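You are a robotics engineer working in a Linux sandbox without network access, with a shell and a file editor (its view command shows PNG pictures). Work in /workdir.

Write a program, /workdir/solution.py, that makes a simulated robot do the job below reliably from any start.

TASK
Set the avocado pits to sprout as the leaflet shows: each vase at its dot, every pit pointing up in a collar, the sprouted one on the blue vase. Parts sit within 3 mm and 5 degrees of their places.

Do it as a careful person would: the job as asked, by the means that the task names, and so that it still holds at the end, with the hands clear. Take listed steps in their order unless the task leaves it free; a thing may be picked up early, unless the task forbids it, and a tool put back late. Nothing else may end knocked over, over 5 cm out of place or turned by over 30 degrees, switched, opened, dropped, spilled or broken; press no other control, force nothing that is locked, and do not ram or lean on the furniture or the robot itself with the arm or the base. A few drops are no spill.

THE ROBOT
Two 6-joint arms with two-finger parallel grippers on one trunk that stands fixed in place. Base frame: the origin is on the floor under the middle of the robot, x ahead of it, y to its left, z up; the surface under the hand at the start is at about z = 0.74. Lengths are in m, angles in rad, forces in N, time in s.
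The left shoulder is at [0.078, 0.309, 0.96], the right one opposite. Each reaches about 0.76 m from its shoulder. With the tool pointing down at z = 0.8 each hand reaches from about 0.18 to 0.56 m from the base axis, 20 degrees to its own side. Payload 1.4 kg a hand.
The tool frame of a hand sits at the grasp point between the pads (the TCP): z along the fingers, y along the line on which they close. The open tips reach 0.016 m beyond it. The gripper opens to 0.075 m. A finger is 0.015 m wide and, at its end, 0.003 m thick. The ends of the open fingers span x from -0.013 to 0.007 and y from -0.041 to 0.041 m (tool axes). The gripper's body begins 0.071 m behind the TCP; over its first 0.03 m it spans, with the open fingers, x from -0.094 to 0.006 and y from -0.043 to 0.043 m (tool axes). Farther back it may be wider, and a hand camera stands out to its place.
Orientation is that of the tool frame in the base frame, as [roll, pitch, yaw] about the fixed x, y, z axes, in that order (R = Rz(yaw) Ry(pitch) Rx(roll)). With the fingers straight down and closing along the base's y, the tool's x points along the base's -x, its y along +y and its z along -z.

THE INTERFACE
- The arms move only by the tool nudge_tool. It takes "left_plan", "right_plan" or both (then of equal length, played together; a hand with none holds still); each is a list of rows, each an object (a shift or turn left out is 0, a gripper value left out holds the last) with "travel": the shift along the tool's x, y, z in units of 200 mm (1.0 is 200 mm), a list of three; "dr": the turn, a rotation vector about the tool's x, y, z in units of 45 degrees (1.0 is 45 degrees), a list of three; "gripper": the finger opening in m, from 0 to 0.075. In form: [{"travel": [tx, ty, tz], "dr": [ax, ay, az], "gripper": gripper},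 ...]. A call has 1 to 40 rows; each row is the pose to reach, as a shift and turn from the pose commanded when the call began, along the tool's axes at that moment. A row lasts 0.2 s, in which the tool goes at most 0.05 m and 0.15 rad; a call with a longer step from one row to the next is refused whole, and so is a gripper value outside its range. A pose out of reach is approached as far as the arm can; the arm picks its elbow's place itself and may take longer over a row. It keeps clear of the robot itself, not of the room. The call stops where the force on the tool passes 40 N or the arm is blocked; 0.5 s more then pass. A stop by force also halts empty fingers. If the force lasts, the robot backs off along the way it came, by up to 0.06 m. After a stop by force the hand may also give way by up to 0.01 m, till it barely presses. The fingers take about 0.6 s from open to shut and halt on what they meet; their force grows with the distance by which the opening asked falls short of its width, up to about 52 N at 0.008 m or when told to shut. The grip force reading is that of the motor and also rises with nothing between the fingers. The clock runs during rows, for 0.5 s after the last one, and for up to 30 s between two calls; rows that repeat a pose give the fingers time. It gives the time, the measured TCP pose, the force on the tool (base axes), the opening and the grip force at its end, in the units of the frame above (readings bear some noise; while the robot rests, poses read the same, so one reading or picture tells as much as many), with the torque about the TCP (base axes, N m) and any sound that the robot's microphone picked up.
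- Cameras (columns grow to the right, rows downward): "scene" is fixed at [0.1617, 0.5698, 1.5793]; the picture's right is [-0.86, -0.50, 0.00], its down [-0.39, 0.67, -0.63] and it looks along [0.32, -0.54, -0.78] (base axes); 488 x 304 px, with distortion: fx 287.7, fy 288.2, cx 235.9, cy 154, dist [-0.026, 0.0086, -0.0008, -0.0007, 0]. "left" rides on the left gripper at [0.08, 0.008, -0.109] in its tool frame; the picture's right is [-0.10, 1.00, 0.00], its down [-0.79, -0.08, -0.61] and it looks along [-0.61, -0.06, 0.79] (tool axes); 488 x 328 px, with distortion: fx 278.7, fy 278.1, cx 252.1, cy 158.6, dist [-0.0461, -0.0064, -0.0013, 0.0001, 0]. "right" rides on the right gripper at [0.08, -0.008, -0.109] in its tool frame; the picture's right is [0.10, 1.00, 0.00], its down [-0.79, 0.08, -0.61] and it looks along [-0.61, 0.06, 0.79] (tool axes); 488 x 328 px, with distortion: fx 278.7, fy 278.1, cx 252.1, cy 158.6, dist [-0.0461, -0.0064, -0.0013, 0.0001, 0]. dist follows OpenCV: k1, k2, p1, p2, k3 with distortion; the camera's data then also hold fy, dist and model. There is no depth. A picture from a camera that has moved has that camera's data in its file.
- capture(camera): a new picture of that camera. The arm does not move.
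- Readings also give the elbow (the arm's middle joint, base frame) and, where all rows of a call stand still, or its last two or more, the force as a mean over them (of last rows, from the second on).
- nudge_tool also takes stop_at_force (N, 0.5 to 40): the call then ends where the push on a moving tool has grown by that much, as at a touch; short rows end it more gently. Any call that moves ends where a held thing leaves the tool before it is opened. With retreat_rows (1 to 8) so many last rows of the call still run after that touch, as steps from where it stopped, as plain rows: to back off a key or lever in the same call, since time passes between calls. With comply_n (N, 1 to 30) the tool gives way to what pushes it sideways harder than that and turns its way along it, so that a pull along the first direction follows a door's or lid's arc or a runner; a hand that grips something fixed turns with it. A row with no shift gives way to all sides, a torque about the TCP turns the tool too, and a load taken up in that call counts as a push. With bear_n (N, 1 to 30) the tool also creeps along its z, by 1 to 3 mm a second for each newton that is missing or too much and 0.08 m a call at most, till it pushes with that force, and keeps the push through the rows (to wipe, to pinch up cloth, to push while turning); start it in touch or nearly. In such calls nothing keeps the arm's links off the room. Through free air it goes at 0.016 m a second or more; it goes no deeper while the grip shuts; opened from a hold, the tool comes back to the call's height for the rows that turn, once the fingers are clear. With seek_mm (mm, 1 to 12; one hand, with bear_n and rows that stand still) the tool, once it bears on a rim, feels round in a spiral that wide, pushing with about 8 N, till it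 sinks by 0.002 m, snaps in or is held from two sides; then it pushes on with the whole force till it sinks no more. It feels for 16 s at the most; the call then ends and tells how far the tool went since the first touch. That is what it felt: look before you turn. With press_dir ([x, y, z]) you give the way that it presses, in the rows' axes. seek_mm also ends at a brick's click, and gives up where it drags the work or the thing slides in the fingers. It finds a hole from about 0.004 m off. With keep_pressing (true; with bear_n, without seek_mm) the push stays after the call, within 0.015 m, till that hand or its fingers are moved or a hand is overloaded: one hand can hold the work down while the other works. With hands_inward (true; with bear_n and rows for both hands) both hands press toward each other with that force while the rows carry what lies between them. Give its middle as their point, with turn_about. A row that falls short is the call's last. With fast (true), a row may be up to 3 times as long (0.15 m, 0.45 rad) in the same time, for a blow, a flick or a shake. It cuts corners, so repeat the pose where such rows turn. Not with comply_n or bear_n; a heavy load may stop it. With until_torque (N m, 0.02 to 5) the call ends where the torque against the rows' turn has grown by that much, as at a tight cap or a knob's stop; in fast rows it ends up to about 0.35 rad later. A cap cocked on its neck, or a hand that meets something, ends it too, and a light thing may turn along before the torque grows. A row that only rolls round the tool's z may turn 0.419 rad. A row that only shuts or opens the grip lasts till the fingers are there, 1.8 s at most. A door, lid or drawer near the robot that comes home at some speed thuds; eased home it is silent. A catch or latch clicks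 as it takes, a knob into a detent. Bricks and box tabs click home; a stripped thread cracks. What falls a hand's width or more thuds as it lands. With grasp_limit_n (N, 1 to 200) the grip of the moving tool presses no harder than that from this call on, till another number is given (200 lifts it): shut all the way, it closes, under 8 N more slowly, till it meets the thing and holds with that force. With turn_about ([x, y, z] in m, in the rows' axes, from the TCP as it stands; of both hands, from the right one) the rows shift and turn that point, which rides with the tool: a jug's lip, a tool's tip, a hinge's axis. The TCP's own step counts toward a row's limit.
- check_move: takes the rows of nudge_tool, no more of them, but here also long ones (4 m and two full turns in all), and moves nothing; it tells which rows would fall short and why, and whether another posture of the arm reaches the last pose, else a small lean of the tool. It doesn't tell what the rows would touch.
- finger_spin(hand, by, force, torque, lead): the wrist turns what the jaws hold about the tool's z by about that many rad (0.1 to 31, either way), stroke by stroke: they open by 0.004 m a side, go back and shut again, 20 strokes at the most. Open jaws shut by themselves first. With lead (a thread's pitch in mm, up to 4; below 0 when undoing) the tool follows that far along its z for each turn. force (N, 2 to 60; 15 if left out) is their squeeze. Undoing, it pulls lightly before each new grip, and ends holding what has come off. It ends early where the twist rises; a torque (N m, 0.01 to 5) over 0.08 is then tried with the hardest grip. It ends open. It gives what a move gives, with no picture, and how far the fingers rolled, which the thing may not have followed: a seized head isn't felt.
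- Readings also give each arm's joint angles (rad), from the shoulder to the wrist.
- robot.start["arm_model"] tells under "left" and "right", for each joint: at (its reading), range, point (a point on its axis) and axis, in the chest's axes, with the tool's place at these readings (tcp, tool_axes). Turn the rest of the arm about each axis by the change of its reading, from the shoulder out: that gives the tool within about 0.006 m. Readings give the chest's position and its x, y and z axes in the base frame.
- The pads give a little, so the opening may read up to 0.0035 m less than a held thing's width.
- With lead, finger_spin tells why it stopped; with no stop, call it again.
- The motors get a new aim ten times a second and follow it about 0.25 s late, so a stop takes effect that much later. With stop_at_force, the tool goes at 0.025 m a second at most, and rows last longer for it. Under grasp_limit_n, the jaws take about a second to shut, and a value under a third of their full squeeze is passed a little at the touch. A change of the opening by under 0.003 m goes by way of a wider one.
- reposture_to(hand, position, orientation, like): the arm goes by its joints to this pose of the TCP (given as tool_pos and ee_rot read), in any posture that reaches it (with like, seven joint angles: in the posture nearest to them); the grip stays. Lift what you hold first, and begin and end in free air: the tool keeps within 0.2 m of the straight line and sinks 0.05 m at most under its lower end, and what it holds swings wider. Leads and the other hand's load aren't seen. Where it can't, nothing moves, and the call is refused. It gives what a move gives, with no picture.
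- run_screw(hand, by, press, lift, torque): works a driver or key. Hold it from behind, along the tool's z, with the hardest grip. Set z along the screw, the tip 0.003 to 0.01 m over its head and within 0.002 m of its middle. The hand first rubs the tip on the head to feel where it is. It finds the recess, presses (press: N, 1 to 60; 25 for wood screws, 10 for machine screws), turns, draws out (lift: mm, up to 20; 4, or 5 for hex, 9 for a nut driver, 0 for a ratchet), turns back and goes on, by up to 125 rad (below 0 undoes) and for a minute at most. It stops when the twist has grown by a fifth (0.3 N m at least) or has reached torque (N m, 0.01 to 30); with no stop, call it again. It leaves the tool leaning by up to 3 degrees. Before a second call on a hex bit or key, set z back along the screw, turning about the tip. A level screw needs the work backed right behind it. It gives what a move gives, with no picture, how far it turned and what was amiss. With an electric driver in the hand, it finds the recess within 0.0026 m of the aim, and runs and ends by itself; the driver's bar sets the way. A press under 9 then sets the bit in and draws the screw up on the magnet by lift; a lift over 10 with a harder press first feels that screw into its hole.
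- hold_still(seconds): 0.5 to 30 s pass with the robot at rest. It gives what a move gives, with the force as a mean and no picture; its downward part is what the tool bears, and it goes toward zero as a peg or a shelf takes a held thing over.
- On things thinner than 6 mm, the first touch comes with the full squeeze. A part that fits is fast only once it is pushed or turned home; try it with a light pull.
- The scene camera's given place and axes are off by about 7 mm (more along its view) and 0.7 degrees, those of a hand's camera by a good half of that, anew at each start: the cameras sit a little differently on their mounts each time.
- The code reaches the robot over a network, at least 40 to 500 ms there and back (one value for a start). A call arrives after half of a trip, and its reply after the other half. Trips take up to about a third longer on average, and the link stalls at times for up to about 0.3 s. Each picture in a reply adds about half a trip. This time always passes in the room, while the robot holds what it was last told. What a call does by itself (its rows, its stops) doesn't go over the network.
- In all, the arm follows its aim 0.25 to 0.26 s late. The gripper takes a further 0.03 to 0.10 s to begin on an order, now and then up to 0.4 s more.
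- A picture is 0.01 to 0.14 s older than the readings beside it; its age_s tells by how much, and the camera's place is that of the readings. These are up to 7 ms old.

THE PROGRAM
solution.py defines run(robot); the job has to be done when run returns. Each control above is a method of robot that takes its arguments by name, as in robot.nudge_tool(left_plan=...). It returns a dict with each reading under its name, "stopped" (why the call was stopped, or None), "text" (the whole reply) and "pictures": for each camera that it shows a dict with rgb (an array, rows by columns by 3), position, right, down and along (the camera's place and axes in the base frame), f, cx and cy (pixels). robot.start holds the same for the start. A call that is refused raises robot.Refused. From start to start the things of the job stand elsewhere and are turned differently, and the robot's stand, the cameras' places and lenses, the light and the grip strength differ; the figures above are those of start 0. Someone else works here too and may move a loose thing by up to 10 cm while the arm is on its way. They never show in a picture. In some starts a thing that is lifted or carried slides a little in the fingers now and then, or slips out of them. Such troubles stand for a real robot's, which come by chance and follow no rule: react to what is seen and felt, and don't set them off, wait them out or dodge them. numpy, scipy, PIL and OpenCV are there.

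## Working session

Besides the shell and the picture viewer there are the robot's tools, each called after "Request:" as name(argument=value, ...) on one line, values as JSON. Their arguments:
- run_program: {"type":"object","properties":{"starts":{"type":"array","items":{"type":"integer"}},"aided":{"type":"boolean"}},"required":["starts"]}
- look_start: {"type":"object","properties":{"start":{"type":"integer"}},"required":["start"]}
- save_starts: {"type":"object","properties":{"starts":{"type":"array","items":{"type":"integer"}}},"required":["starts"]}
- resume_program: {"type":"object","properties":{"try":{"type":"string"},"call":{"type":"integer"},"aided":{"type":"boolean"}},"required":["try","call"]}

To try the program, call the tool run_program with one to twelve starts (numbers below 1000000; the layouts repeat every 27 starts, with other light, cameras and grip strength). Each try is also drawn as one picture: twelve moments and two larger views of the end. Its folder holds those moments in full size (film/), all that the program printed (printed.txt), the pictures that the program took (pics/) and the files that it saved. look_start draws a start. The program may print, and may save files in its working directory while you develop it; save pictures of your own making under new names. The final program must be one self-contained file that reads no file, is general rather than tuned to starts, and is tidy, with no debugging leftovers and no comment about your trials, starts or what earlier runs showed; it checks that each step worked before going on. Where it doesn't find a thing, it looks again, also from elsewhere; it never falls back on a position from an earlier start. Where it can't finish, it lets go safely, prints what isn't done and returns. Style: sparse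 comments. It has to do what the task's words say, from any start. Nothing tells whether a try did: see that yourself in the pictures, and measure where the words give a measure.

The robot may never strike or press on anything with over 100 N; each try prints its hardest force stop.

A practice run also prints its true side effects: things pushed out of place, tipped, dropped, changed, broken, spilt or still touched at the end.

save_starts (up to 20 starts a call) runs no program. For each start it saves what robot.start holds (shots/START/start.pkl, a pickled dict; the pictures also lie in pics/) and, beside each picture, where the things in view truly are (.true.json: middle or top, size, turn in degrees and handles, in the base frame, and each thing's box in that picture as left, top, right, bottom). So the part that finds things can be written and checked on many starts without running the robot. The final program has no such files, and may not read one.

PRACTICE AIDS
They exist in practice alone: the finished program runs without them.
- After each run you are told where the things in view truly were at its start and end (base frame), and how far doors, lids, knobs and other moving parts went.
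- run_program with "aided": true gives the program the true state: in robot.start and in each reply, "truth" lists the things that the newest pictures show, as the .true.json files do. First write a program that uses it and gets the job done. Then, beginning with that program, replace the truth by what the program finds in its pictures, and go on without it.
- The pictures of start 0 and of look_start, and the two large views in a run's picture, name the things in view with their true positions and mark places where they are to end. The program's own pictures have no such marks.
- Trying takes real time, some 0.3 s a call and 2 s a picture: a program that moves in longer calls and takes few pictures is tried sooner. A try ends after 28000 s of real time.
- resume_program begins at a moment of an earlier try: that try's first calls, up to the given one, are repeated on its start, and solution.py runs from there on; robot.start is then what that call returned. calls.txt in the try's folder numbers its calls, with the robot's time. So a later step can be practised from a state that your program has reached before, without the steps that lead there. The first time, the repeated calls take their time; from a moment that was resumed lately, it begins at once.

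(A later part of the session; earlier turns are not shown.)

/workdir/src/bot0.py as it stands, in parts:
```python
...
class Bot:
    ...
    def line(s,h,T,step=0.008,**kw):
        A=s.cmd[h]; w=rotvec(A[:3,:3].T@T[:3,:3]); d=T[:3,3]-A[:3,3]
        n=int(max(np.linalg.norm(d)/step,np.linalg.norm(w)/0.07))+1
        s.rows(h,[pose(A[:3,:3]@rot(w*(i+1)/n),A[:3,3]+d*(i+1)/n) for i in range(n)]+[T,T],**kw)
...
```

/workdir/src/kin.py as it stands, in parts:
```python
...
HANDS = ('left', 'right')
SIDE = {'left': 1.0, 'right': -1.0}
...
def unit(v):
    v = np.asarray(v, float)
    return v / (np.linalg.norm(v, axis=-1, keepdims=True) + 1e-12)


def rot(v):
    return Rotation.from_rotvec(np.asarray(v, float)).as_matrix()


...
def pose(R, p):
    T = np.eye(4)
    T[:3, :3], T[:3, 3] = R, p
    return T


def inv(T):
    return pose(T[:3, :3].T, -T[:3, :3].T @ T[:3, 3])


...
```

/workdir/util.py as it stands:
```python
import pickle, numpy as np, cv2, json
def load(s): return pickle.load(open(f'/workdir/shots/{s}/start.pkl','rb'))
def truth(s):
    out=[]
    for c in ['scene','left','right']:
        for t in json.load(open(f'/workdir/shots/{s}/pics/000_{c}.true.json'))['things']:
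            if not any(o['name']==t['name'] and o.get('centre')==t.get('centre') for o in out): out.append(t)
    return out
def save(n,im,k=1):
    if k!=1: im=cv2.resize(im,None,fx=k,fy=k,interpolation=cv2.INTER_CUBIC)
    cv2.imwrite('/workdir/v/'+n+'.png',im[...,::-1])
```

Request:
run_program(starts=[0,3,8,16,19,20,24,13,6,21], aided=true)

```text
start 0: the program ran to its end; ended at 182 s after 61 calls; force stops 0; side effects: none; picture: runs/007_start0/film.png
truly, at the start (base frame, m): stone vase block middle [0.664, -0.008, 0.767], turned 84.0 degrees; orange sprouting vase middle [0.512, 0.235, 0.787], turned 92.0 degrees; white pit collar middle [0.497, 0.07, 0.765], turned -23.0 degrees; plain avocado pit middle [0.496, -0.256, 0.781], turned -90.0 degrees; green sprouting vase middle [0.391, 0.1, 0.785], turned 157.0 degrees; white pit collar middle [0.384, -0.015, 0.753], turned -131.0 degrees; plain avocado pit middle [0.576, -0.321, 0.781], turned -90.0 degrees; blue sprouting vase middle [0.583, 0.376, 0.764], turned -178.0 degrees; white pit collar middle [0.406, -0.156, 0.754], turned -19.0 degrees; sprouted avocado pit middle [0.656, -0.256, 0.801], turned -90.0 degrees; red tape gun middle [0.424, 0.619, 0.769], turned 10.0 degrees; short slate board middle [0.574, -0.046, 0.751], turned -90.0 degrees; brown carton right bottom flap middle [0.265, 0.79, 0.744], turned to -0.0 degrees (shut 90.0, open 0.0); brown carton right wall middle [0.35, 0.79, 0.744], turned to 2.0 degrees (shut 90.0, open 0.0); brown carton back bottom flap middle [0.261, 0.825, 0.751], turned to 0.0 degrees (shut 90.0, open 0.0)
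truly, at the end (base frame, m): stone vase block middle [0.664, -0.008, 0.767], turned 84.0 degrees; orange sprouting vase middle [0.512, 0.235, 0.787], turned 92.0 degrees; white pit collar middle [0.497, 0.07, 0.765], turned -23.0 degrees; plain avocado pit middle [0.496, -0.256, 0.781], turned -90.0 degrees; green sprouting vase middle [0.391, 0.1, 0.785], turned 157.0 degrees; white pit collar middle [0.384, -0.015, 0.753], turned -131.0 degrees; plain avocado pit middle [0.576, -0.321, 0.781], turned -90.0 degrees; blue sprouting vase middle [0.583, 0.376, 0.764], turned -178.0 degrees; white pit collar middle [0.406, -0.156, 0.754], turned -19.0 degrees; sprouted avocado pit middle [0.656, -0.256, 0.801], turned -90.0 degrees; red tape gun middle [0.424, 0.619, 0.769], turned 10.0 degrees; brown carton right bottom flap middle [0.265, 0.79, 0.744], turned to -0.0 degrees (shut 90.0, open 0.0)
truly, parts that move: brown carton right bottom flap turns from 90 (shut) to 0 (open) degrees: -0 at the start, -0 to -0 on the way, -0 at the end; brown carton right wall turns from 90 (shut) to 0 (open) degrees: 2 at the start, 2 to 2 on the way, 2 at the end; brown carton back bottom flap turns from 90 (shut) to 0 (open) degrees: 0 at the start, 0 to 0 on the way, 0 at the end

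start 3: the program ran to its end; ended at 169 s after 66 calls; force stops 0; side effects: none; picture: runs/007_start3/film.png
truly, at the start (base frame, m): stone vase block middle [0.591, 0.084, 0.767], turned -101.0 degrees; orange sprouting vase middle [0.482, 0.449, 0.764], turned 7.0 degrees; white pit collar middle [0.384, 0.161, 0.765], turned 50.0 degrees; plain avocado pit middle [0.445, -0.16, 0.781], turned -90.0 degrees; green sprouting vase middle [0.501, 0.312, 0.797], turned 55.0 degrees; white pit collar middle [0.471, 0.043, 0.765], turned 169.0 degrees; plain avocado pit middle [0.525, -0.225, 0.781], turned -90.0 degrees; blue sprouting vase middle [0.757, 0.346, 0.764], turned -91.0 degrees; white pit collar middle [0.437, -0.078, 0.765], turned -143.0 degrees; sprouted avocado pit middle [0.606, -0.16, 0.801], turned -90.0 degrees; short slate board middle [0.525, 0.05, 0.751], turned -90.0 degrees
truly, at the end (base frame, m): stone vase block middle [0.591, 0.084, 0.767], turned -101.0 degrees; orange sprouting vase middle [0.482, 0.449, 0.764], turned 7.0 degrees; white pit collar middle [0.384, 0.161, 0.765], turned 50.0 degrees; plain avocado pit middle [0.445, -0.16, 0.781], turned -90.0 degrees; green sprouting vase middle [0.501, 0.312, 0.797], turned 55.0 degrees; white pit collar middle [0.471, 0.043, 0.765], turned 169.0 degrees; plain avocado pit middle [0.525, -0.225, 0.781], turned -90.0 degrees; blue sprouting vase middle [0.757, 0.346, 0.764], turned -91.0 degrees; white pit collar middle [0.437, -0.078, 0.765], turned -143.0 degrees; sprouted avocado pit middle [0.606, -0.16, 0.801], turned -90.0 degrees; red tape gun middle [0.374, 0.719, 0.769], turned 10.0 degrees

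start 8: the program ran to its end; ended at 162 s after 62 calls; force stops 0; side effects: none; picture: runs/007_start8/film.png
truly, at the start (base frame, m): stone vase block middle [0.583, 0.16, 0.767], turned 95.0 degrees; orange sprouting vase middle [0.5, 0.418, 0.787], turned 92.0 degrees; white pit collar middle [0.359, 0.259, 0.759], turned 76.0 degrees; plain avocado pit middle [0.445, -0.11, 0.781], turned -90.0 degrees; green sprouting vase middle [0.44, 0.295, 0.797], turned -90.0 degrees; white pit collar middle [0.354, 0.14, 0.759], turned 151.0 degrees; plain avocado pit middle [0.525, -0.175, 0.781], turned -90.0 degrees; blue sprouting vase middle [0.621, 0.522, 0.764], turned 5.0 degrees; white pit collar middle [0.459, -0.001, 0.765], turned 141.0 degrees; sprouted avocado pit middle [0.606, -0.11, 0.801], turned -90.0 degrees; short slate board middle [0.525, 0.1, 0.751], turned -90.0 degrees
truly, at the end (base frame, m): stone vase block middle [0.583, 0.16, 0.767], turned 95.0 degrees; orange sprouting vase middle [0.5, 0.418, 0.787], turned 92.0 degrees; white pit collar middle [0.359, 0.259, 0.759], turned 76.0 degrees; plain avocado pit middle [0.445, -0.11, 0.781], turned -90.0 degrees; green sprouting vase middle [0.44, 0.295, 0.797], turned -90.0 degrees; white pit collar middle [0.354, 0.14, 0.759], turned 151.0 degrees; plain avocado pit middle [0.525, -0.175, 0.781], turned -90.0 degrees; blue sprouting vase middle [0.621, 0.522, 0.764], turned 5.0 degrees; white pit collar middle [0.459, -0.001, 0.765], turned 141.0 degrees; sprouted avocado pit middle [0.606, -0.11, 0.801], turned -90.0 degrees; red tape gun middle [0.374, 0.769, 0.769], turned 10.0 degrees

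start 16: the program ran to its end; ended at 170 s after 66 calls; force stops 0; side effects: none; picture: runs/007_start16/film.png
truly, at the start (base frame, m): stone vase block middle [0.552, -0.01, 0.767], turned -100.0 degrees; orange sprouting vase middle [0.526, 0.273, 0.787], turned -149.0 degrees; white pit collar middle [0.424, 0.115, 0.765], turned 178.0 degrees; plain avocado pit middle [0.438, -0.204, 0.781], turned -87.0 degrees; green sprouting vase middle [0.376, 0.209, 0.797], turned 107.0 degrees; white pit collar middle [0.318, 0.054, 0.753], turned -106.0 degrees; plain avocado pit middle [0.522, -0.264, 0.781], turned -87.0 degrees; blue sprouting vase middle [0.69, 0.297, 0.791], turned 116.0 degrees; white pit collar middle [0.377, -0.103, 0.765], turned -164.0 degrees; sprouted avocado pit middle [0.598, -0.195, 0.801], turned -87.0 degrees; short slate board middle [0.506, 0.01, 0.751], turned -87.0 degrees
truly, at the end (base frame, m): stone vase block middle [0.552, -0.01, 0.767], turned -100.0 degrees; orange sprouting vase middle [0.526, 0.273, 0.787], turned -149.0 degrees; white pit collar middle [0.424, 0.115, 0.765], turned 178.0 degrees; plain avocado pit middle [0.438, -0.204, 0.781], turned -87.0 degrees; green sprouting vase middle [0.376, 0.209, 0.797], turned 107.0 degrees; white pit collar middle [0.318, 0.054, 0.753], turned -106.0 degrees; plain avocado pit middle [0.522, -0.264, 0.781], turned -87.0 degrees; blue sprouting vase middle [0.69, 0.297, 0.791], turned 116.0 degrees; white pit collar middle [0.377, -0.103, 0.765], turned -164.0 degrees; sprouted avocado pit middle [0.598, -0.195, 0.801], turned -87.0 degrees; red tape gun middle [0.374, 0.669, 0.769], turned 10.0 degrees

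start 19: the program ran to its end; ended at 195 s after 68 calls; force stops 0; side effects: none; picture: runs/007_start19/film.png
truly, at the start (base frame, m): stone vase block middle [0.595, 0.092, 0.767], turned -78.0 degrees; orange sprouting vase middle [0.572, 0.444, 0.764], turned -177.0 degrees; white pit collar middle [0.338, 0.222, 0.753], turned -33.0 degrees; plain avocado pit middle [0.439, -0.16, 0.781], turned -91.0 degrees; green sprouting vase middle [0.452, 0.279, 0.797], turned 144.0 degrees; white pit collar middle [0.391, 0.115, 0.765], turned -80.0 degrees; plain avocado pit middle [0.518, -0.226, 0.781], turned -91.0 degrees; blue sprouting vase middle [0.615, 0.318, 0.807], turned -91.0 degrees; white pit collar middle [0.403, -0.028, 0.765], turned -154.0 degrees; sprouted avocado pit middle [0.6, -0.162, 0.801], turned -91.0 degrees; red tape gun middle [0.374, 0.719, 0.769], turned 10.0 degrees
truly, at the end (base frame, m): stone vase block middle [0.595, 0.092, 0.767], turned -78.0 degrees; orange sprouting vase middle [0.572, 0.444, 0.764], turned -177.0 degrees; white pit collar middle [0.338, 0.222, 0.753], turned -33.0 degrees; plain avocado pit middle [0.439, -0.16, 0.781], turned -91.0 degrees; green sprouting vase middle [0.452, 0.279, 0.797], turned 144.0 degrees; white pit collar middle [0.391, 0.115, 0.765], turned -80.0 degrees; plain avocado pit middle [0.518, -0.226, 0.781], turned -91.0 degrees; blue sprouting vase middle [0.615, 0.318, 0.807], turned -91.0 degrees; white pit collar middle [0.403, -0.028, 0.765], turned -154.0 degrees; sprouted avocado pit middle [0.6, -0.162, 0.801], turned -91.0 degrees; red tape gun middle [0.374, 0.719, 0.769], turned 10.0 degrees

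start 20: the program ran to its end; ended at 196 s after 72 calls; force stops 0; side effects: none; picture: runs/007_start20/film.png
truly, at the start (base frame, m): stone vase block middle [0.621, 0.102, 0.767], turned -90.0 degrees; orange sprouting vase middle [0.525, 0.32, 0.787], turned -90.0 degrees; white pit collar middle [0.454, 0.228, 0.765], turned 96.0 degrees; plain avocado pit middle [0.445, -0.16, 0.781], turned -90.0 degrees; green sprouting vase middle [0.31, 0.306, 0.764], turned -91.0 degrees; white pit collar middle [0.46, 0.054, 0.765], turned 143.0 degrees; plain avocado pit middle [0.526, -0.225, 0.781], turned -90.0 degrees; blue sprouting vase middle [0.554, 0.404, 0.795], turned 133.0 degrees; white pit collar middle [0.418, -0.027, 0.765], turned -6.0 degrees; sprouted avocado pit middle [0.606, -0.16, 0.801], turned -90.0 degrees; red tape gun middle [0.374, 0.719, 0.769], turned 10.0 degrees
truly, at the end (base frame, m): stone vase block middle [0.621, 0.102, 0.767], turned -90.0 degrees; orange sprouting vase middle [0.525, 0.32, 0.787], turned -90.0 degrees; plain avocado pit middle [0.445, -0.16, 0.781], turned -90.0 degrees; green sprouting vase middle [0.31, 0.306, 0.764], turned -91.0 degrees; white pit collar middle [0.46, 0.054, 0.765], turned 143.0 degrees; plain avocado pit middle [0.526, -0.225, 0.781], turned -90.0 degrees; blue sprouting vase middle [0.554, 0.404, 0.795], turned 133.0 degrees; white pit collar middle [0.418, -0.027, 0.765], turned -6.0 degrees; sprouted avocado pit middle [0.606, -0.16, 0.801], turned -90.0 degrees; red tape gun middle [0.374, 0.719, 0.769], turned 10.0 degrees

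start 24: the program ran to its end; ended at 174 s after 66 calls; force stops 0; side effects: none; picture: runs/007_start24/film.png
truly, at the start (base frame, m): stone vase block middle [0.533, 0.102, 0.767], turned 88.0 degrees; orange sprouting vase middle [0.513, 0.324, 0.787], turned 39.0 degrees; white pit collar middle [0.404, 0.113, 0.765], turned 31.0 degrees; plain avocado pit middle [0.445, -0.21, 0.781], turned -90.0 degrees; green sprouting vase middle [0.441, 0.224, 0.797], turned -19.0 degrees; white pit collar middle [0.435, 0.0, 0.765], turned -90.0 degrees; plain avocado pit middle [0.525, -0.275, 0.781], turned -90.0 degrees; blue sprouting vase middle [0.765, 0.235, 0.764], turned -91.0 degrees; white pit collar middle [0.359, -0.021, 0.758], turned -90.0 degrees; sprouted avocado pit middle [0.606, -0.21, 0.801], turned -90.0 degrees; short slate board middle [0.525, 0.0, 0.751], turned -90.0 degrees
truly, at the end (base frame, m): stone vase block middle [0.533, 0.102, 0.767], turned 88.0 degrees; orange sprouting vase middle [0.513, 0.324, 0.787], turned 39.0 degrees; white pit collar middle [0.404, 0.113, 0.765], turned 31.0 degrees; plain avocado pit middle [0.445, -0.21, 0.781], turned -90.0 degrees; green sprouting vase middle [0.441, 0.224, 0.797], turned -19.0 degrees; white pit collar middle [0.435, 0.0, 0.765], turned -90.0 degrees; plain avocado pit middle [0.525, -0.275, 0.781], turned -90.0 degrees; blue sprouting vase middle [0.765, 0.235, 0.764], turned -91.0 degrees; white pit collar middle [0.359, -0.021, 0.758], turned -90.0 degrees; sprouted avocado pit middle [0.606, -0.21, 0.801], turned -90.0 degrees; red tape gun middle [0.374, 0.669, 0.769], turned 10.0 degrees

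start 13: the program ran to its end; ended at 193 s after 66 calls; force stops 0; side effects: none; picture: runs/007_start13/film.png
truly, at the start (base frame, m): stone vase block middle [0.63, -0.002, 0.767], turned 110.0 degrees; orange sprouting vase middle [0.521, 0.289, 0.787], turned 86.0 degrees; white pit collar middle [0.496, 0.107, 0.765], turned 103.0 degrees; plain avocado pit middle [0.495, -0.21, 0.781], turned -90.0 degrees; green sprouting vase middle [0.452, 0.196, 0.797], turned -150.0 degrees; white pit collar middle [0.388, 0.034, 0.753], turned -54.0 degrees; plain avocado pit middle [0.576, -0.275, 0.781], turned -90.0 degrees; blue sprouting vase middle [0.683, 0.261, 0.807], turned 171.0 degrees; white pit collar middle [0.389, -0.124, 0.753], turned 4.0 degrees; sprouted avocado pit middle [0.656, -0.21, 0.801], turned -90.0 degrees; red tape gun middle [0.424, 0.669, 0.769], turned 10.0 degrees
truly, at the end (base frame, m): stone vase block middle [0.63, -0.002, 0.767], turned 110.0 degrees; orange sprouting vase middle [0.521, 0.289, 0.787], turned 86.0 degrees; white pit collar middle [0.496, 0.107, 0.765], turned 103.0 degrees; plain avocado pit middle [0.495, -0.21, 0.781], turned -90.0 degrees; green sprouting vase middle [0.452, 0.196, 0.797], turned -150.0 degrees; white pit collar middle [0.388, 0.034, 0.753], turned -54.0 degrees; plain avocado pit middle [0.576, -0.275, 0.781], turned -90.0 degrees; blue sprouting vase middle [0.683, 0.261, 0.807], turned 171.0 degrees; white pit collar middle [0.389, -0.124, 0.753], turned 4.0 degrees; sprouted avocado pit middle [0.656, -0.21, 0.801], turned -90.0 degrees; red tape gun middle [0.424, 0.669, 0.769], turned 10.0 degrees

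start 6: the program ran to its end; ended at 183 s after 66 calls; force stops 0; side effects: none; picture: runs/007_start6/film.png
truly, at the start (base frame, m): stone vase block middle [0.555, 0.044, 0.767], turned -90.0 degrees; orange sprouting vase middle [0.513, 0.41, 0.775], turned 89.0 degrees; white pit collar middle [0.359, 0.22, 0.758], turned 130.0 degrees; plain avocado pit middle [0.444, -0.165, 0.781], turned -91.0 degrees; green sprouting vase middle [0.441, 0.24, 0.797], turned -90.0 degrees; white pit collar middle [0.386, 0.048, 0.765], turned -172.0 degrees; plain avocado pit middle [0.523, -0.231, 0.781], turned -91.0 degrees; blue sprouting vase middle [0.592, 0.462, 0.764], turned -177.0 degrees; white pit collar middle [0.462, -0.05, 0.765], turned -126.0 degrees; sprouted avocado pit middle [0.604, -0.166, 0.801], turned -91.0 degrees; short slate board middle [0.525, 0.044, 0.751], turned -90.0 degrees; red tape gun middle [0.374, 0.719, 0.769], turned 10.0 degrees
truly, at the end (base frame, m): stone vase block middle [0.555, 0.044, 0.767], turned -90.0 degrees; plain avocado pit middle [0.444, -0.165, 0.781], turned -91.0 degrees; green sprouting vase middle [0.441, 0.24, 0.797], turned -90.0 degrees; white pit collar middle [0.386, 0.048, 0.765], turned -172.0 degrees; plain avocado pit middle [0.523, -0.231, 0.781], turned -91.0 degrees; blue sprouting vase middle [0.592, 0.462, 0.764], turned -177.0 degrees; white pit collar middle [0.462, -0.05, 0.765], turned -126.0 degrees; sprouted avocado pit middle [0.604, -0.166, 0.801], turned -91.0 degrees; red tape gun middle [0.374, 0.719, 0.769], turned 10.0 degrees

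start 21: the program ran to its end; ended at 178 s after 69 calls; force stops 0; side effects: none; picture: runs/007_start21/film.png
truly, at the start (base frame, m): stone vase block middle [0.555, 0.15, 0.767], turned -90.0 degrees; orange sprouting vase middle [0.503, 0.469, 0.787], turned -64.0 degrees; white pit collar middle [0.336, 0.24, 0.753], turned 89.0 degrees; plain avocado pit middle [0.445, -0.06, 0.781], turned -90.0 degrees; green sprouting vase middle [0.381, 0.345, 0.797], turned 105.0 degrees; white pit collar middle [0.379, 0.168, 0.765], turned -2.0 degrees; plain avocado pit middle [0.525, -0.125, 0.781], turned -90.0 degrees; blue sprouting vase middle [0.565, 0.377, 0.807], turned -25.0 degrees; white pit collar middle [0.357, 0.019, 0.759], turned -24.0 degrees; sprouted avocado pit middle [0.606, -0.06, 0.801], turned -90.0 degrees; short slate board middle [0.525, 0.15, 0.751], turned -90.0 degrees
truly, at the end (base frame, m): stone vase block middle [0.555, 0.15, 0.767], turned -90.0 degrees; orange sprouting vase middle [0.503, 0.469, 0.787], turned -64.0 degrees; white pit collar middle [0.336, 0.24, 0.753], turned 89.0 degrees; plain avocado pit middle [0.445, -0.06, 0.781], turned -90.0 degrees; green sprouting vase middle [0.381, 0.345, 0.797], turned 105.0 degrees; plain avocado pit middle [0.525, -0.125, 0.781], turned -90.0 degrees; blue sprouting vase middle [0.565, 0.377, 0.807], turned -25.0 degrees; white pit collar middle [0.357, 0.019, 0.759], turned -24.0 degrees; sprouted avocado pit middle [0.606, -0.06, 0.801], turned -90.0 degrees
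```

```bash
cd /workdir
cat > src/vision.py <<'E'
import cv2
from scipy.ndimage import gaussian_filter1d
from kin import *

RNG = np.random.default_rng(0)


def twist(x, centre=(0, 0, 0)):
    """The rigid motion that turns by x[:3] about a centre and shifts by x[3:]."""
    R = rot(x[:3])
    return pose(R, centre - R @ centre + x[3:])


def camera_pose(pic):
    u, _, vt = np.linalg.svd(np.array([pic['right'], pic['down'], pic['along']], float).T)
    return pose(u @ vt, pic['position'])


class View:
    """A picture with its camera's pose, and the depth of the gripper where that hides the scene."""

    def __init__(self, pic, C):
        self.C = C
        self.focal = np.array([pic['f'], pic.get('fy', pic['f'])])
        self.middle = np.array([pic['cx'], pic['cy']])
        self.dist = np.array(pic.get('dist', np.zeros(5)), float)
        self.rgb = cv2.GaussianBlur(np.asarray(pic['rgb'], np.float32), (0, 0), 0.7)
        self.size = np.array(self.rgb.shape[1::-1])
        self.near = np.full(self.rgb.shape[:2], np.inf, np.float32)
        self.tints = None

    def local_to_pixel(self, X):
        xy = X[..., :2] / np.maximum(X[..., 2:], 1e-3)
        x, y = xy[..., 0], xy[..., 1]
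        k1, k2, p1, p2, _ = self.dist
        r = np.minimum(x * x + y * y, 2.0)
        d = 1 + k1 * r + k2 * r * r
        bent = [x * d + 2 * p1 * x * y + p2 * (r + 2 * x * x), y * d + p1 * (r + 2 * y * y) + 2 * p2 * x * y]
        return np.stack(bent, -1) * self.focal + self.middle

    def local(self, P):
        return (np.asarray(P) - self.C[:3, 3]) @ self.C[:3, :3]

    def project(self, P):
        return self.local_to_pixel(self.local(P))

    def ray(self, uv):
        X = np.append((np.asarray(uv) - self.middle) / self.focal, 1.0)
        for _ in range(4):
            X[:2] += (uv - self.local_to_pixel(X)) / self.focal
        return unit(self.C[:3, :3] @ X)

    def sample(self, image, uv):
        uv = np.asarray(uv, np.float32)
        flat = uv.ndim == 2
        out = cv2.remap(image, uv[:, None] if flat else uv, None, cv2.INTER_LINEAR, borderMode=cv2.BORDER_REPLICATE)
        return out[:, 0] if flat else out

    def shows(self, P, border=2):
        X = self.local(P)
        uv = self.local_to_pixel(X)
        inside = (X[..., 2] > 0.03) & np.all((uv >= border) & (uv <= self.size - 1 - border), -1)
        ij = np.clip(np.round(uv), 0, self.size - 1).astype(int)
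        return inside & (X[..., 2] < self.near[ij[..., 1], ij[..., 0]])

    def hide(self, X):
        """Marks the surface through these points, given in the camera's frame, as hiding what is behind it."""
        ij = np.round(self.local_to_pixel(X)).astype(int)
        ok = (X[:, 2] > 0.02) & np.all((ij >= 0) & (ij < self.size), 1)
        self.near[:] = np.inf
        np.minimum.at(self.near, (ij[ok, 1], ij[ok, 0]), X[ok, 2])
        self.near = cv2.erode(self.near, np.ones((7, 7), np.uint8))


class Edges:
    """Points on a model's edges, each with the line across which its edge is sought in a view.

    P are the points, tangent the edges' directions. shade is +1 where the picture should get brighter toward
    `outward`, -1 where darker and 0 where unknown; tint weighs a colour map that should end at the edge.
    """

    def __init__(self, view, P, tangent, outward, shade=0.0, tint=0.0, colour=None):
        keep = view.shows(P)
        self.view, self.colour, self.P = view, colour, P[keep]
        self.shade = np.broadcast_to(shade, len(P))[keep]
        self.tint = np.broadcast_to(tint, len(P))[keep]
        self.uv = view.project(self.P)
        flow = np.stack([view.project(self.P + 1e-5 * e) - self.uv for e in np.eye(3)], -1) / 1e-5
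        along = unit(np.einsum('nij,nj->ni', flow, tangent[keep]))
        normal = np.stack([-along[:, 1], along[:, 0]], 1)
        pull = np.einsum('ni,nij->nj', normal, flow)
        sign = np.where(np.sum(pull * outward[keep], 1) < 0, -1.0, 1.0)[:, None]
        self.along, self.normal, self.pull = along, normal * sign, pull * sign
        self.J = None

    def moved_about(self, centre):
        """Pixels that each edge moves for a twist about the centre."""
        return np.hstack([np.cross(self.P - centre, self.pull), self.pull])

    def profiles(self, offsets):
        """Edge contrast, and the merit of an edge, at each offset along each line."""
        def read(image, across, aside=0.0):
            at = self.uv[:, None] + (offsets + across)[:, None] * self.normal[:, None] + aside * self.along[:, None]
            return self.view.sample(image, at)

        a, b, c, d = [read(self.view.rgb, i, j) for i in (-0.7, 0.7) for j in (-0.7, 0.7)]
        step, skew = (c + d - a - b) / 2, (b + d - a - c) / 2
        contrast = np.linalg.norm(step, axis=2)
        light = np.linalg.norm(a + b + c + d, axis=2) / 4 + 40
        merit = np.maximum(contrast - np.linalg.norm(skew, axis=2) - 1, 0) / light
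        merit = merit ** 2 / (merit ** 2 + 0.04 ** 2) * (1 + np.minimum(merit, 0.3)) / 1.3
        merit[step.sum(2) * self.shade[:, None] < 0] = 0
        if self.colour is not None:
            drop = read(self.colour, -2.0) - read(self.colour, 2.5)
            merit *= 1 + self.tint[:, None] * (drop - 0.3)
        return contrast, merit


def coarse_search(edges, cov, gap):
    """The step, within the Gaussian (gap, cov), that lays the edges best on the picture's."""
    J = np.vstack([e.J for e in edges])
    L = np.linalg.cholesky(cov)
    _, strength, basis = np.linalg.svd(J @ L / np.sqrt(len(J)), full_matrices=False)
    L = L @ basis[strength > 0.25].T
    A, start = J @ L, J @ gap
    spread = np.sqrt(np.mean(np.sum(A * A, 1)))
    if spread < 0.7:
        return gap
    reach = int(min(3.5 * spread + 4, 60))
    table = np.vstack([e.profiles(np.arange(-reach, reach + 1.0))[1] for e in edges])
    table -= np.median(table, axis=1, keepdims=True)
    rows = np.arange(len(J)) * table.shape[1]
    mean, root = np.zeros(A.shape[1]), 1.3 * np.eye(A.shape[1])
    for _ in range(9):
        blur = max(0.25 * np.sqrt(np.mean(np.sum((A @ root) ** 2, 1))), 0.7)
        soft = gaussian_filter1d(table, blur, axis=1, mode='constant').ravel() * np.sqrt(blur)
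        Z = mean + RNG.standard_normal((1200, len(mean))) @ root.T
        at = np.clip(Z @ A.T + start + reach + 0.5, 0, 2 * reach).astype(int)
        score = soft[at + rows].mean(1) - 0.002 * np.sum(Z * Z, 1)
        best = Z[np.argsort(-score)[:50]]
        mean = best[:25].mean(0)
        root = np.linalg.cholesky(1.3 * np.cov(best.T).reshape(len(mean), -1) + 1e-9 * np.eye(len(mean)))
    return gap + L @ mean


def nearest_edges(e, window):
    """For each line the offset of the best edge near it, and that edge's merit."""
    offsets = np.arange(-2 * window - 0.5, 2 * window + 0.6, 0.5)
    contrast, merit = e.profiles(offsets)
    before, here, after = contrast[:, :-2], contrast[:, 1:-1], contrast[:, 2:]
    merit = merit[:, 1:-1] * ((here >= before) & (here > after))
    k = np.argmax(merit * np.exp(-0.5 * (offsets[1:-1] / window) ** 2), 1)
    pick = np.arange(len(k)), k
    shift = 0.25 * (before[pick] - after[pick]) / np.minimum(before[pick] - 2 * here[pick] + after[pick], -1e-6)
    return offsets[k + 1] + np.clip(shift, -0.5, 0.5), np.minimum(merit[pick], 1)


class Fit:
    """Fits the parameters x of a model, known as a Gaussian, to pictures. model(x) gives a list of Edges."""

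    def __init__(self, model, prior, cov, search=True):
        self.x, self.cov, self.support, self.count = prior.copy(), cov, 0.0, 0
        info = np.linalg.inv(cov)
        for stage, window in enumerate([None, 2.5, 1.5, 1.0, 1.0][0 if search else 1:]):
            edges = [e for e in model(self.x) if len(e.P)]
            self.count = sum(len(e.P) for e in edges)
            if self.count < 12:
                self.support = 0.0
                return
            if window is None:
                self.x = self.x + coarse_search(edges, cov, prior - self.x)
                continue
            J = np.vstack([e.J for e in edges])
            offset, merit = np.hstack([nearest_edges(e, window) for e in edges])
            step = np.zeros(len(prior))
            for _ in range(4):
                miss = offset - J @ step
                weight = merit / (1 + (miss / (0.45 * window)) ** 2) ** 2 / 0.6 ** 2
                H = info + J.T @ (J * weight[:, None])
                step = np.linalg.solve(H, J.T @ (weight * offset) + info @ (prior - self.x))
            self.x, self.cov = self.x + step, np.linalg.inv(H)
            agree = np.minimum(merit / 0.5, 1) * np.exp(-0.5 * ((offset - J @ step) / 0.7) ** 2)
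            self.support = float(agree.mean())
            self.edges, self.agree, self.miss = edges, agree, offset - J @ step


def polyline(points, spacing):
    """Points and tangents along a chain of straight pieces."""
    P, tangent = [], []
    for a, b in zip(np.asarray(points, float)[:-1], np.asarray(points, float)[1:]):
        n = max(int(round(np.linalg.norm(b - a) / spacing)), 1)
        P.append(a + (b - a) * (np.arange(n)[:, None] + 0.5) / n)
        tangent.append(np.tile(unit(b - a), (n, 1)))
    return np.vstack(P), np.vstack(tangent)


def circle(n):
    """Radial and tangent directions round the z axis."""
    a = (np.arange(n) + 0.5) * 2 * np.pi / n
    return np.c_[np.cos(a), np.sin(a), 0 * a], np.c_[-np.sin(a), np.cos(a), 0 * a]
E
cat >> util.py <<'E'
import sys; sys.path.insert(0,'/workdir/src')
np.set_printoptions(precision=2,suppress=True,linewidth=200)
def draw(fit_or_edges,view,k=2,im=None):
    if im is None: im=cv2.resize(np.clip(255*(view.rgb/255)**.7,0,255).astype(np.uint8),None,fx=k,fy=k,interpolation=cv2.INTER_CUBIC)
    edges=getattr(fit_or_edges,'edges',fit_or_edges); ag=getattr(fit_or_edges,'agree',None); n=0
    if not isinstance(edges,list): return im
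    for e in edges:
        for u in e.uv:
            if e.view is view: cv2.circle(im,(int((u[0]+.5)*k),int((u[1]+.5)*k)),1,(0,255,0) if ag is not None and ag[n]>.5 else (255,0,255),-1)
            n+=1
    return im
def grid(ims,c):
    ims=list(ims); ims+= [ims[0]*0]*(-len(ims)%c); return np.vstack([np.hstack(ims[i:i+c]) for i in range(0,len(ims),c)])
def log(d): return pickle.load(open(f'/workdir/runs/{d}/log.pkl','rb'))
SURV=[0,3,8,16,19,20,24,13,6,21]
E
cat > an5.py <<'E'
from util import *
from vision import *
from scipy.optimize import least_squares
def mount(h):
    s=SIDE[h]; z=unit([-0.6080,-0.0597*s,0.7917]); x=unit([-0.0977*s,0.9952,0]); x=unit(x-z*(x@z)); return pose(np.c_[x,np.cross(z,x),z],[0.08,0.008*s,-0.109])
# vertices x,y(outward),z in mm
G=np.array([[6,2.5,16],[6,7,-8],[6,25,-44],[6,25,-55], [-6,0,16],[-23,0,0],[-45,0,-20],[-65,0,-33], [0,0,-55]],float)
def outline(G,w,h):
    G=G/1e3; out=[]
    for sg in (1,-1):
        F=(G+[0,w/2,0])*[1,sg,1]
        for idx,n,o in [((0,1),8,[0,sg,0]),((1,2),14,[0,sg,0]),((2,3),4,[0,sg,0]),((4,5),6,[0,-sg,0]),((5,6),8,[0,-sg,0]),((6,7),6,[0,-sg,0])]:
            if o[1]==-sg and w<0.03: continue
            a,b=F[list(idx)]; t=(np.arange(n)[:,None]+.7)/(n+.4); out.append((a+(b-a)*t,np.tile(unit(b-a),(n,1)),np.tile(o,(n,1))))
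        out.append((np.array([[-0.001,sg*(w/2+.001),0.016]]*2),np.array([[0,1.,0]]*2),np.array([[0,0,1.]]*2)))
    return [np.vstack(x) for x in zip(*out)]
S=[]
for d in [f'007_start{s}' for s in SURV]+['005_start1']:
    L=log(d)
    for h in HANDS:
        S.append(dict(h=h,v=[(View(l['pic'],mount(h)),l['last'][h+'_width']) for l in L if l['cam']==h and l['tag'] in('open','park','over','own')],x=np.zeros(6)))
for s in range(27):
    if s in SURV+[1]: continue
    st=load(s)
    for h in HANDS: S.append(dict(h=h,v=[(View(st['pictures'][h],mount(h)),0.075)],x=np.zeros(6)))
cov=np.diag([.03]*3+[.006]*3)**2
def model(s):
    def f(x):
        out=[]
        for v,w in s['v']:
            v.C=mount(s['h'])@twist(x); e=Edges(v,*outline(G,w,s['h']),shade=1.0); R=v.C[:3,:3]; J=-e.moved_about(v.C[:3,3]); e.J=np.c_[J[:,:3]@R,J[:,3:]@R]; out.append(e)
        return out
    return f
for it in range(6):
    for s in S: s['fit']=max([Fit(model(s),np.zeros(6),cov) for _ in range(2)],key=lambda f:f.support); s['x']=s['fit'].x
    print('support',np.percentile([s['fit'].support for s in S],[5,25,50,90]))
    H=np.zeros((24,24)); b=np.zeros(24)
    for s in S:
        Js,Jg,r,W=[],[],[],[]
        for (v,w),e in zip(s['v'],model(s)(s['x'])):
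            o,m=nearest_edges(e,3 if it<3 else 1.2); P0=outline(G,w,s['h'])[0]; keep=v.shows(P0); cols=[]
            for k in range(24):
                G2=G.copy(); G2.flat[k]+=1; cols.append(((outline(G2,w,s['h'])[0]-P0)[keep]*e.pull).sum(1))
            Js.append(e.J); Jg.append(np.array(cols).T); r.append(o); W.append(m/(1+(o/(2 if it<3 else .6))**2)/.3**2)
        Js,Jg,r,W=np.vstack(Js),np.vstack(Jg),np.hstack(r),np.hstack(W); I=np.linalg.inv(cov)
        A=np.linalg.inv(Js.T@(Js*W[:,None])+I); B=Jg.T@(Js*W[:,None]); gs=Js.T@(W*r)-I@s['x']
        H+=Jg.T@(Jg*W[:,None])-B@A@B.T; b+=Jg.T@(W*r)-B@A@gs
    pr=np.ones((8,3))*.5; pr[:4,0]=50; pr[4:,2]=1e3; pr[0,2]=1e3; pr[3,2]=1e3;pr[4,1]=50
    G[:8]+=np.linalg.solve(H+np.diag(pr.ravel()),b).reshape(8,3)
print(G.round(1).tolist())
X=np.array([s['x'] for s in S])*([57.3]*3+[1e3]*3)
for k in (0,1): print(X[k::2].mean(0),X[k::2].std(0))
print(X[20:22], np.sqrt(np.diag(S[0]['fit'].cov))*([57.3]*3+[1e3]*3))
save('a',grid([draw(s['fit'],s['v'][k][0],1.3)[130:] for s in S[:3]+S[20:21] for k in (0,1,2)],3))
E
time python3 an5.py
```

```text
support [0.4  0.42 0.44 0.53]
support [0.63 0.68 0.7  0.73]
support [0.68 0.72 0.74 0.78]
support [0.7  0.76 0.78 0.8 ]
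support [0.75 0.79 0.8  0.82]
support [0.76 0.8  0.81 0.83]
[[6.3, 1.5, 16.0], [6.1, 6.2, -10.9], [5.8, 23.0, -51.6], [6.2, 22.6, -55.0], [-4.6, -1.1, 16.0], [-19.4, -0.7, 0.0], [-38.5, 0.6, -20.1], [-51.2, 1.6, -33.0], [0.0, 0.0, -55.0]]
[ 0.93  0.19 -0.1   0.15  0.95  5.85] [0.25 0.2  0.25 2.44 2.18 5.05]
[0.9  0.19 0.18 0.38 0.49 5.15] [0.24 0.3  0.25 2.04 2.78 4.13]
[[ 1.1  -0.03 -0.32  1.73 -3.56  8.63]
 [ 0.9  -0.05  0.43  0.39  1.97 -3.11]] [0.12 0.07 0.06 0.17 0.23 0.17]
real	0m18.338s
user	0m31.770s
sys	0m0.518s
```

View /workdir/v/a.png

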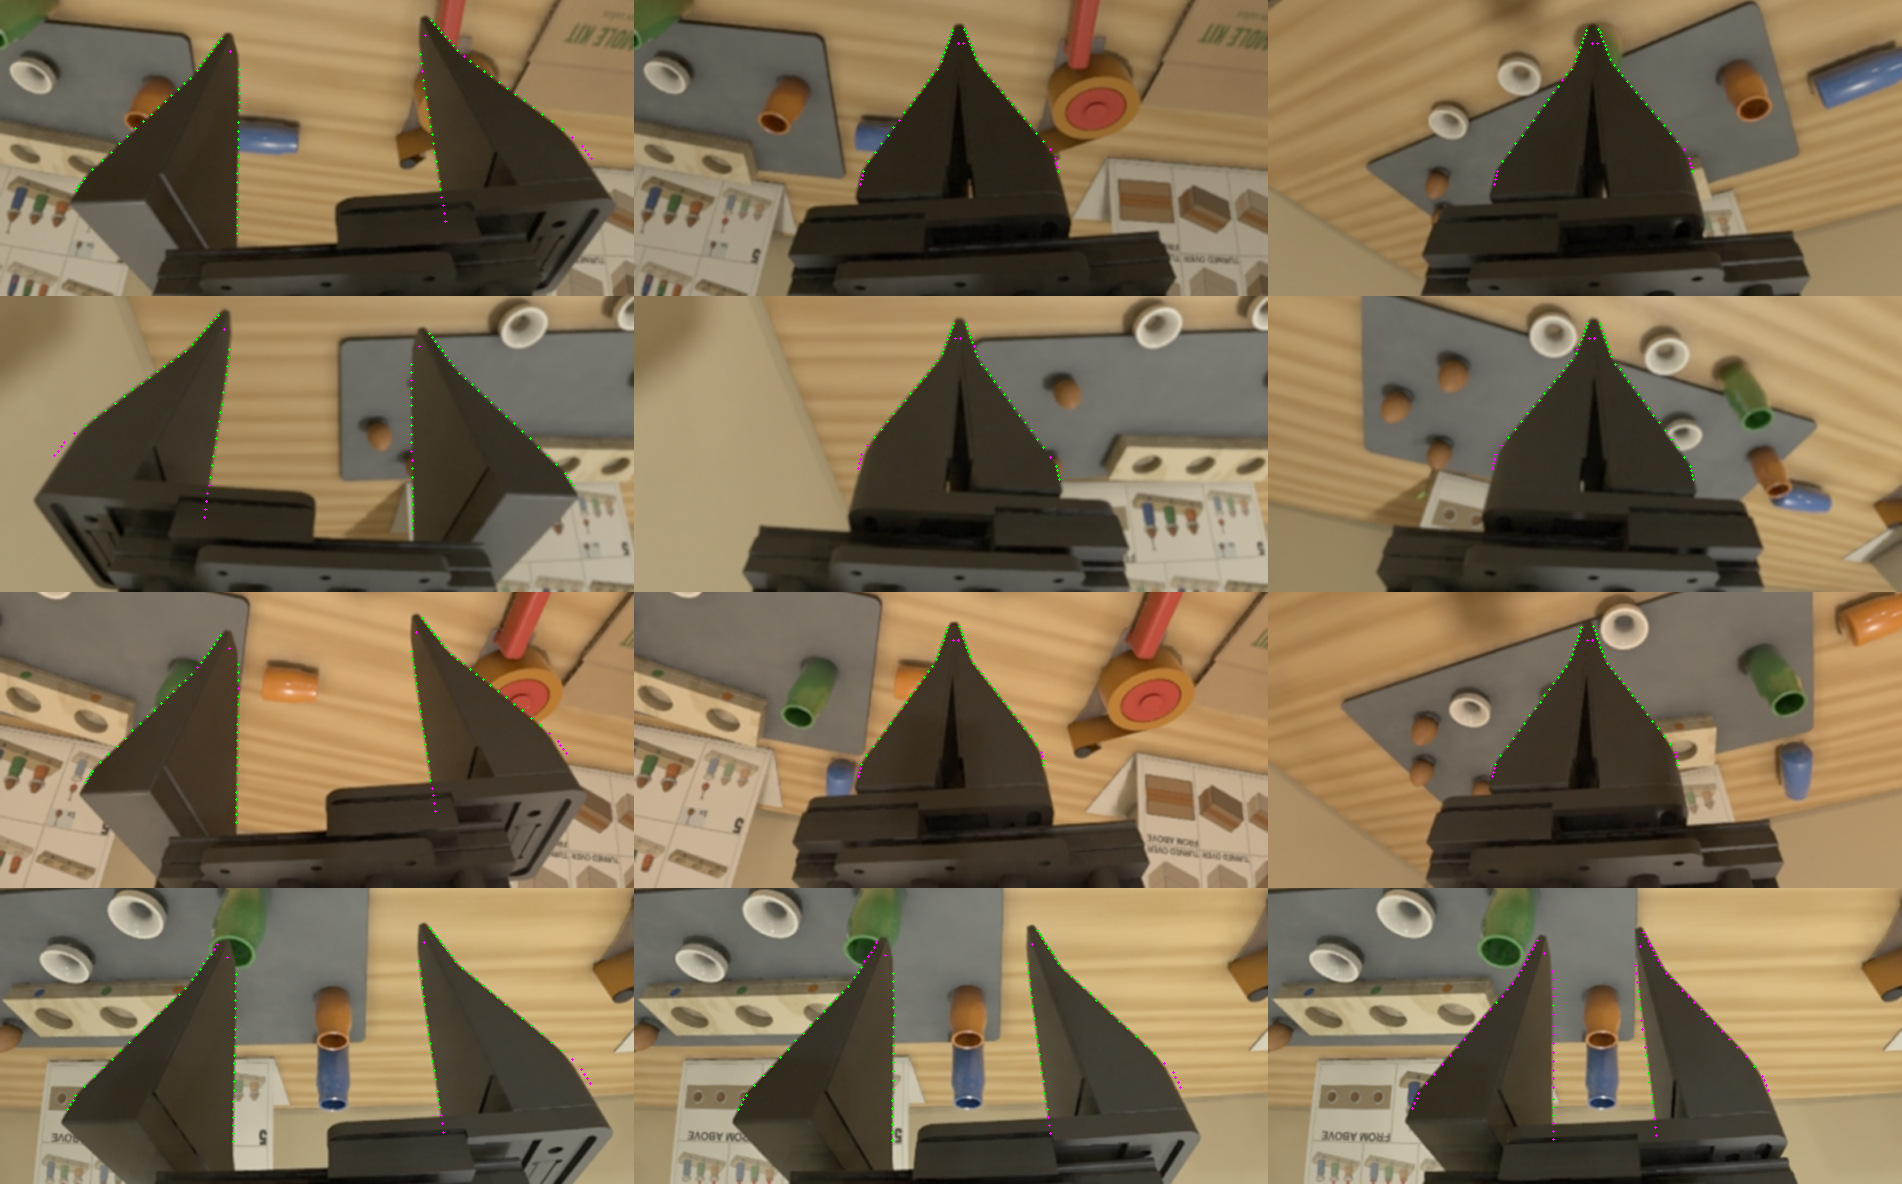

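```bash
cd /workdir; python3 - <<'E'
import re
s=open('an5.py').read()
s=s.replace("G=np.array([[6,2.5,16],[6,7,-8],[6,25,-44],[6,25,-55], [-6,0,16],[-23,0,0],[-45,0,-20],[-65,0,-33], [0,0,-55]],float)",
"G=np.array([[6.5,3,16],[6.5,7.5,-11],[6.5,22,-45],[-2.8,0,0], [-5,0,16],[-20,0,0],[-39,1.5,-20],[-65,0,-33], [0,0,-55]],float)")
s=s.replace("    G=G/1e3; out=[]","    G=G/1e3; out=[]\n    if w<0.002: w=G[3,0]")
s=s.replace("((2,3),4,[0,sg,0]),","").replace(",((6,7),6,[0,-sg,0])","").replace("((5,6),8","((5,6),10")
s=s.replace("np.array([[-0.001,sg*(w/2+.001),0.016]]*2)","np.array([[0.0065,sg*(w/2+.0015),G[3,1]+0.016]]*2)")
s=s.replace("pr[:4,0]=50; pr[4:,2]=1e3; pr[0,2]=1e3; pr[3,2]=1e3;pr[4,1]=50","pr[:3,0]=[5,.5,.5]; pr[4:,2]=1e3; pr[0,2]=1e3; pr[2,2]=1e3; pr[3,1]=1e3")
s=s.replace("cov=np.diag([.03]*3+[.006]*3)**2","cov=np.diag([.006]*3+[.003,.003,.005])**2").replace("range(6):\n    for s in S: s['fit']","range(9):\n    for s in S: s['fit']")
s=s.replace("l['tag'] in('open','park','over','own')","l['tag'] in('open','park','over','own') and not .002<l['last'][h+'_width']<.07")
s+="""
L=log('005_start1')
for s in S[20:22]:
  for l in L:
    if l['cam']==s['h'] and l['tag']=='own':
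        v=View(l['pic'],mount(s['h'])@twist(s['x'])); w=l['last'][s['h']+'_width']; ws=np.arange(w-.004,w+.004,.0001); ws=ws[ws>.002]
        sc=[np.mean(np.minimum(abs(nearest_edges(Edges(v,*outline(G,x,s['h']),shade=1.),2)[0]),1.5)) for x in ws]; print(w,round(ws[np.argmin(sc)],4),end='; ')
"""
open('an5.py','w').write(s)
E
python3 an5.py
```

```text
support [0.81 0.84 0.86 0.91]
support [0.91 0.94 0.96 0.98]
support [0.91 0.94 0.96 0.98]
support [0.91 0.94 0.95 0.98]
support [0.9  0.93 0.96 0.98]
support [0.9  0.94 0.95 0.98]
support [0.91 0.94 0.95 0.97]
support [0.91 0.93 0.95 0.97]
support [0.91 0.93 0.95 0.97]
[[7.9, 1.3, 16.0], [8.2, 6.5, -13.5], [8.2, 19.6, -45.0], [-0.4, -0.1, 0.0], [-0.0, -0.7, 16.0], [-14.7, -0.8, 0.1], [-32.9, 0.4, -20.0], [-65.0, 0.0, -33.0], [0.0, 0.0, -55.0]]
[0.   0.1  0.02 0.26 0.31 0.29] [0.2  0.15 0.24 2.4  2.15 5.07]
[-0.03  0.13  0.1   0.7  -0.14 -0.48] [0.16 0.17 0.21 2.34 2.71 4.16]
[[ 0.18  0.   -0.24  1.5  -4.14  2.96]
 [ 0.08 -0.11  0.33  0.7   1.34 -9.01]] [0.11 0.08 0.06 0.18 0.22 0.19]Traceback (most recent call last):
  File "/workdir/an5.py", line 55, in <module>
    save('a',grid([draw(s['fit'],s['v'][k][0],1.3)[130:] for s in S[:3]+S[20:21] for k in (0,1,2)],3))
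                                 ~~~~~~^^^
IndexError: list index out of range
```

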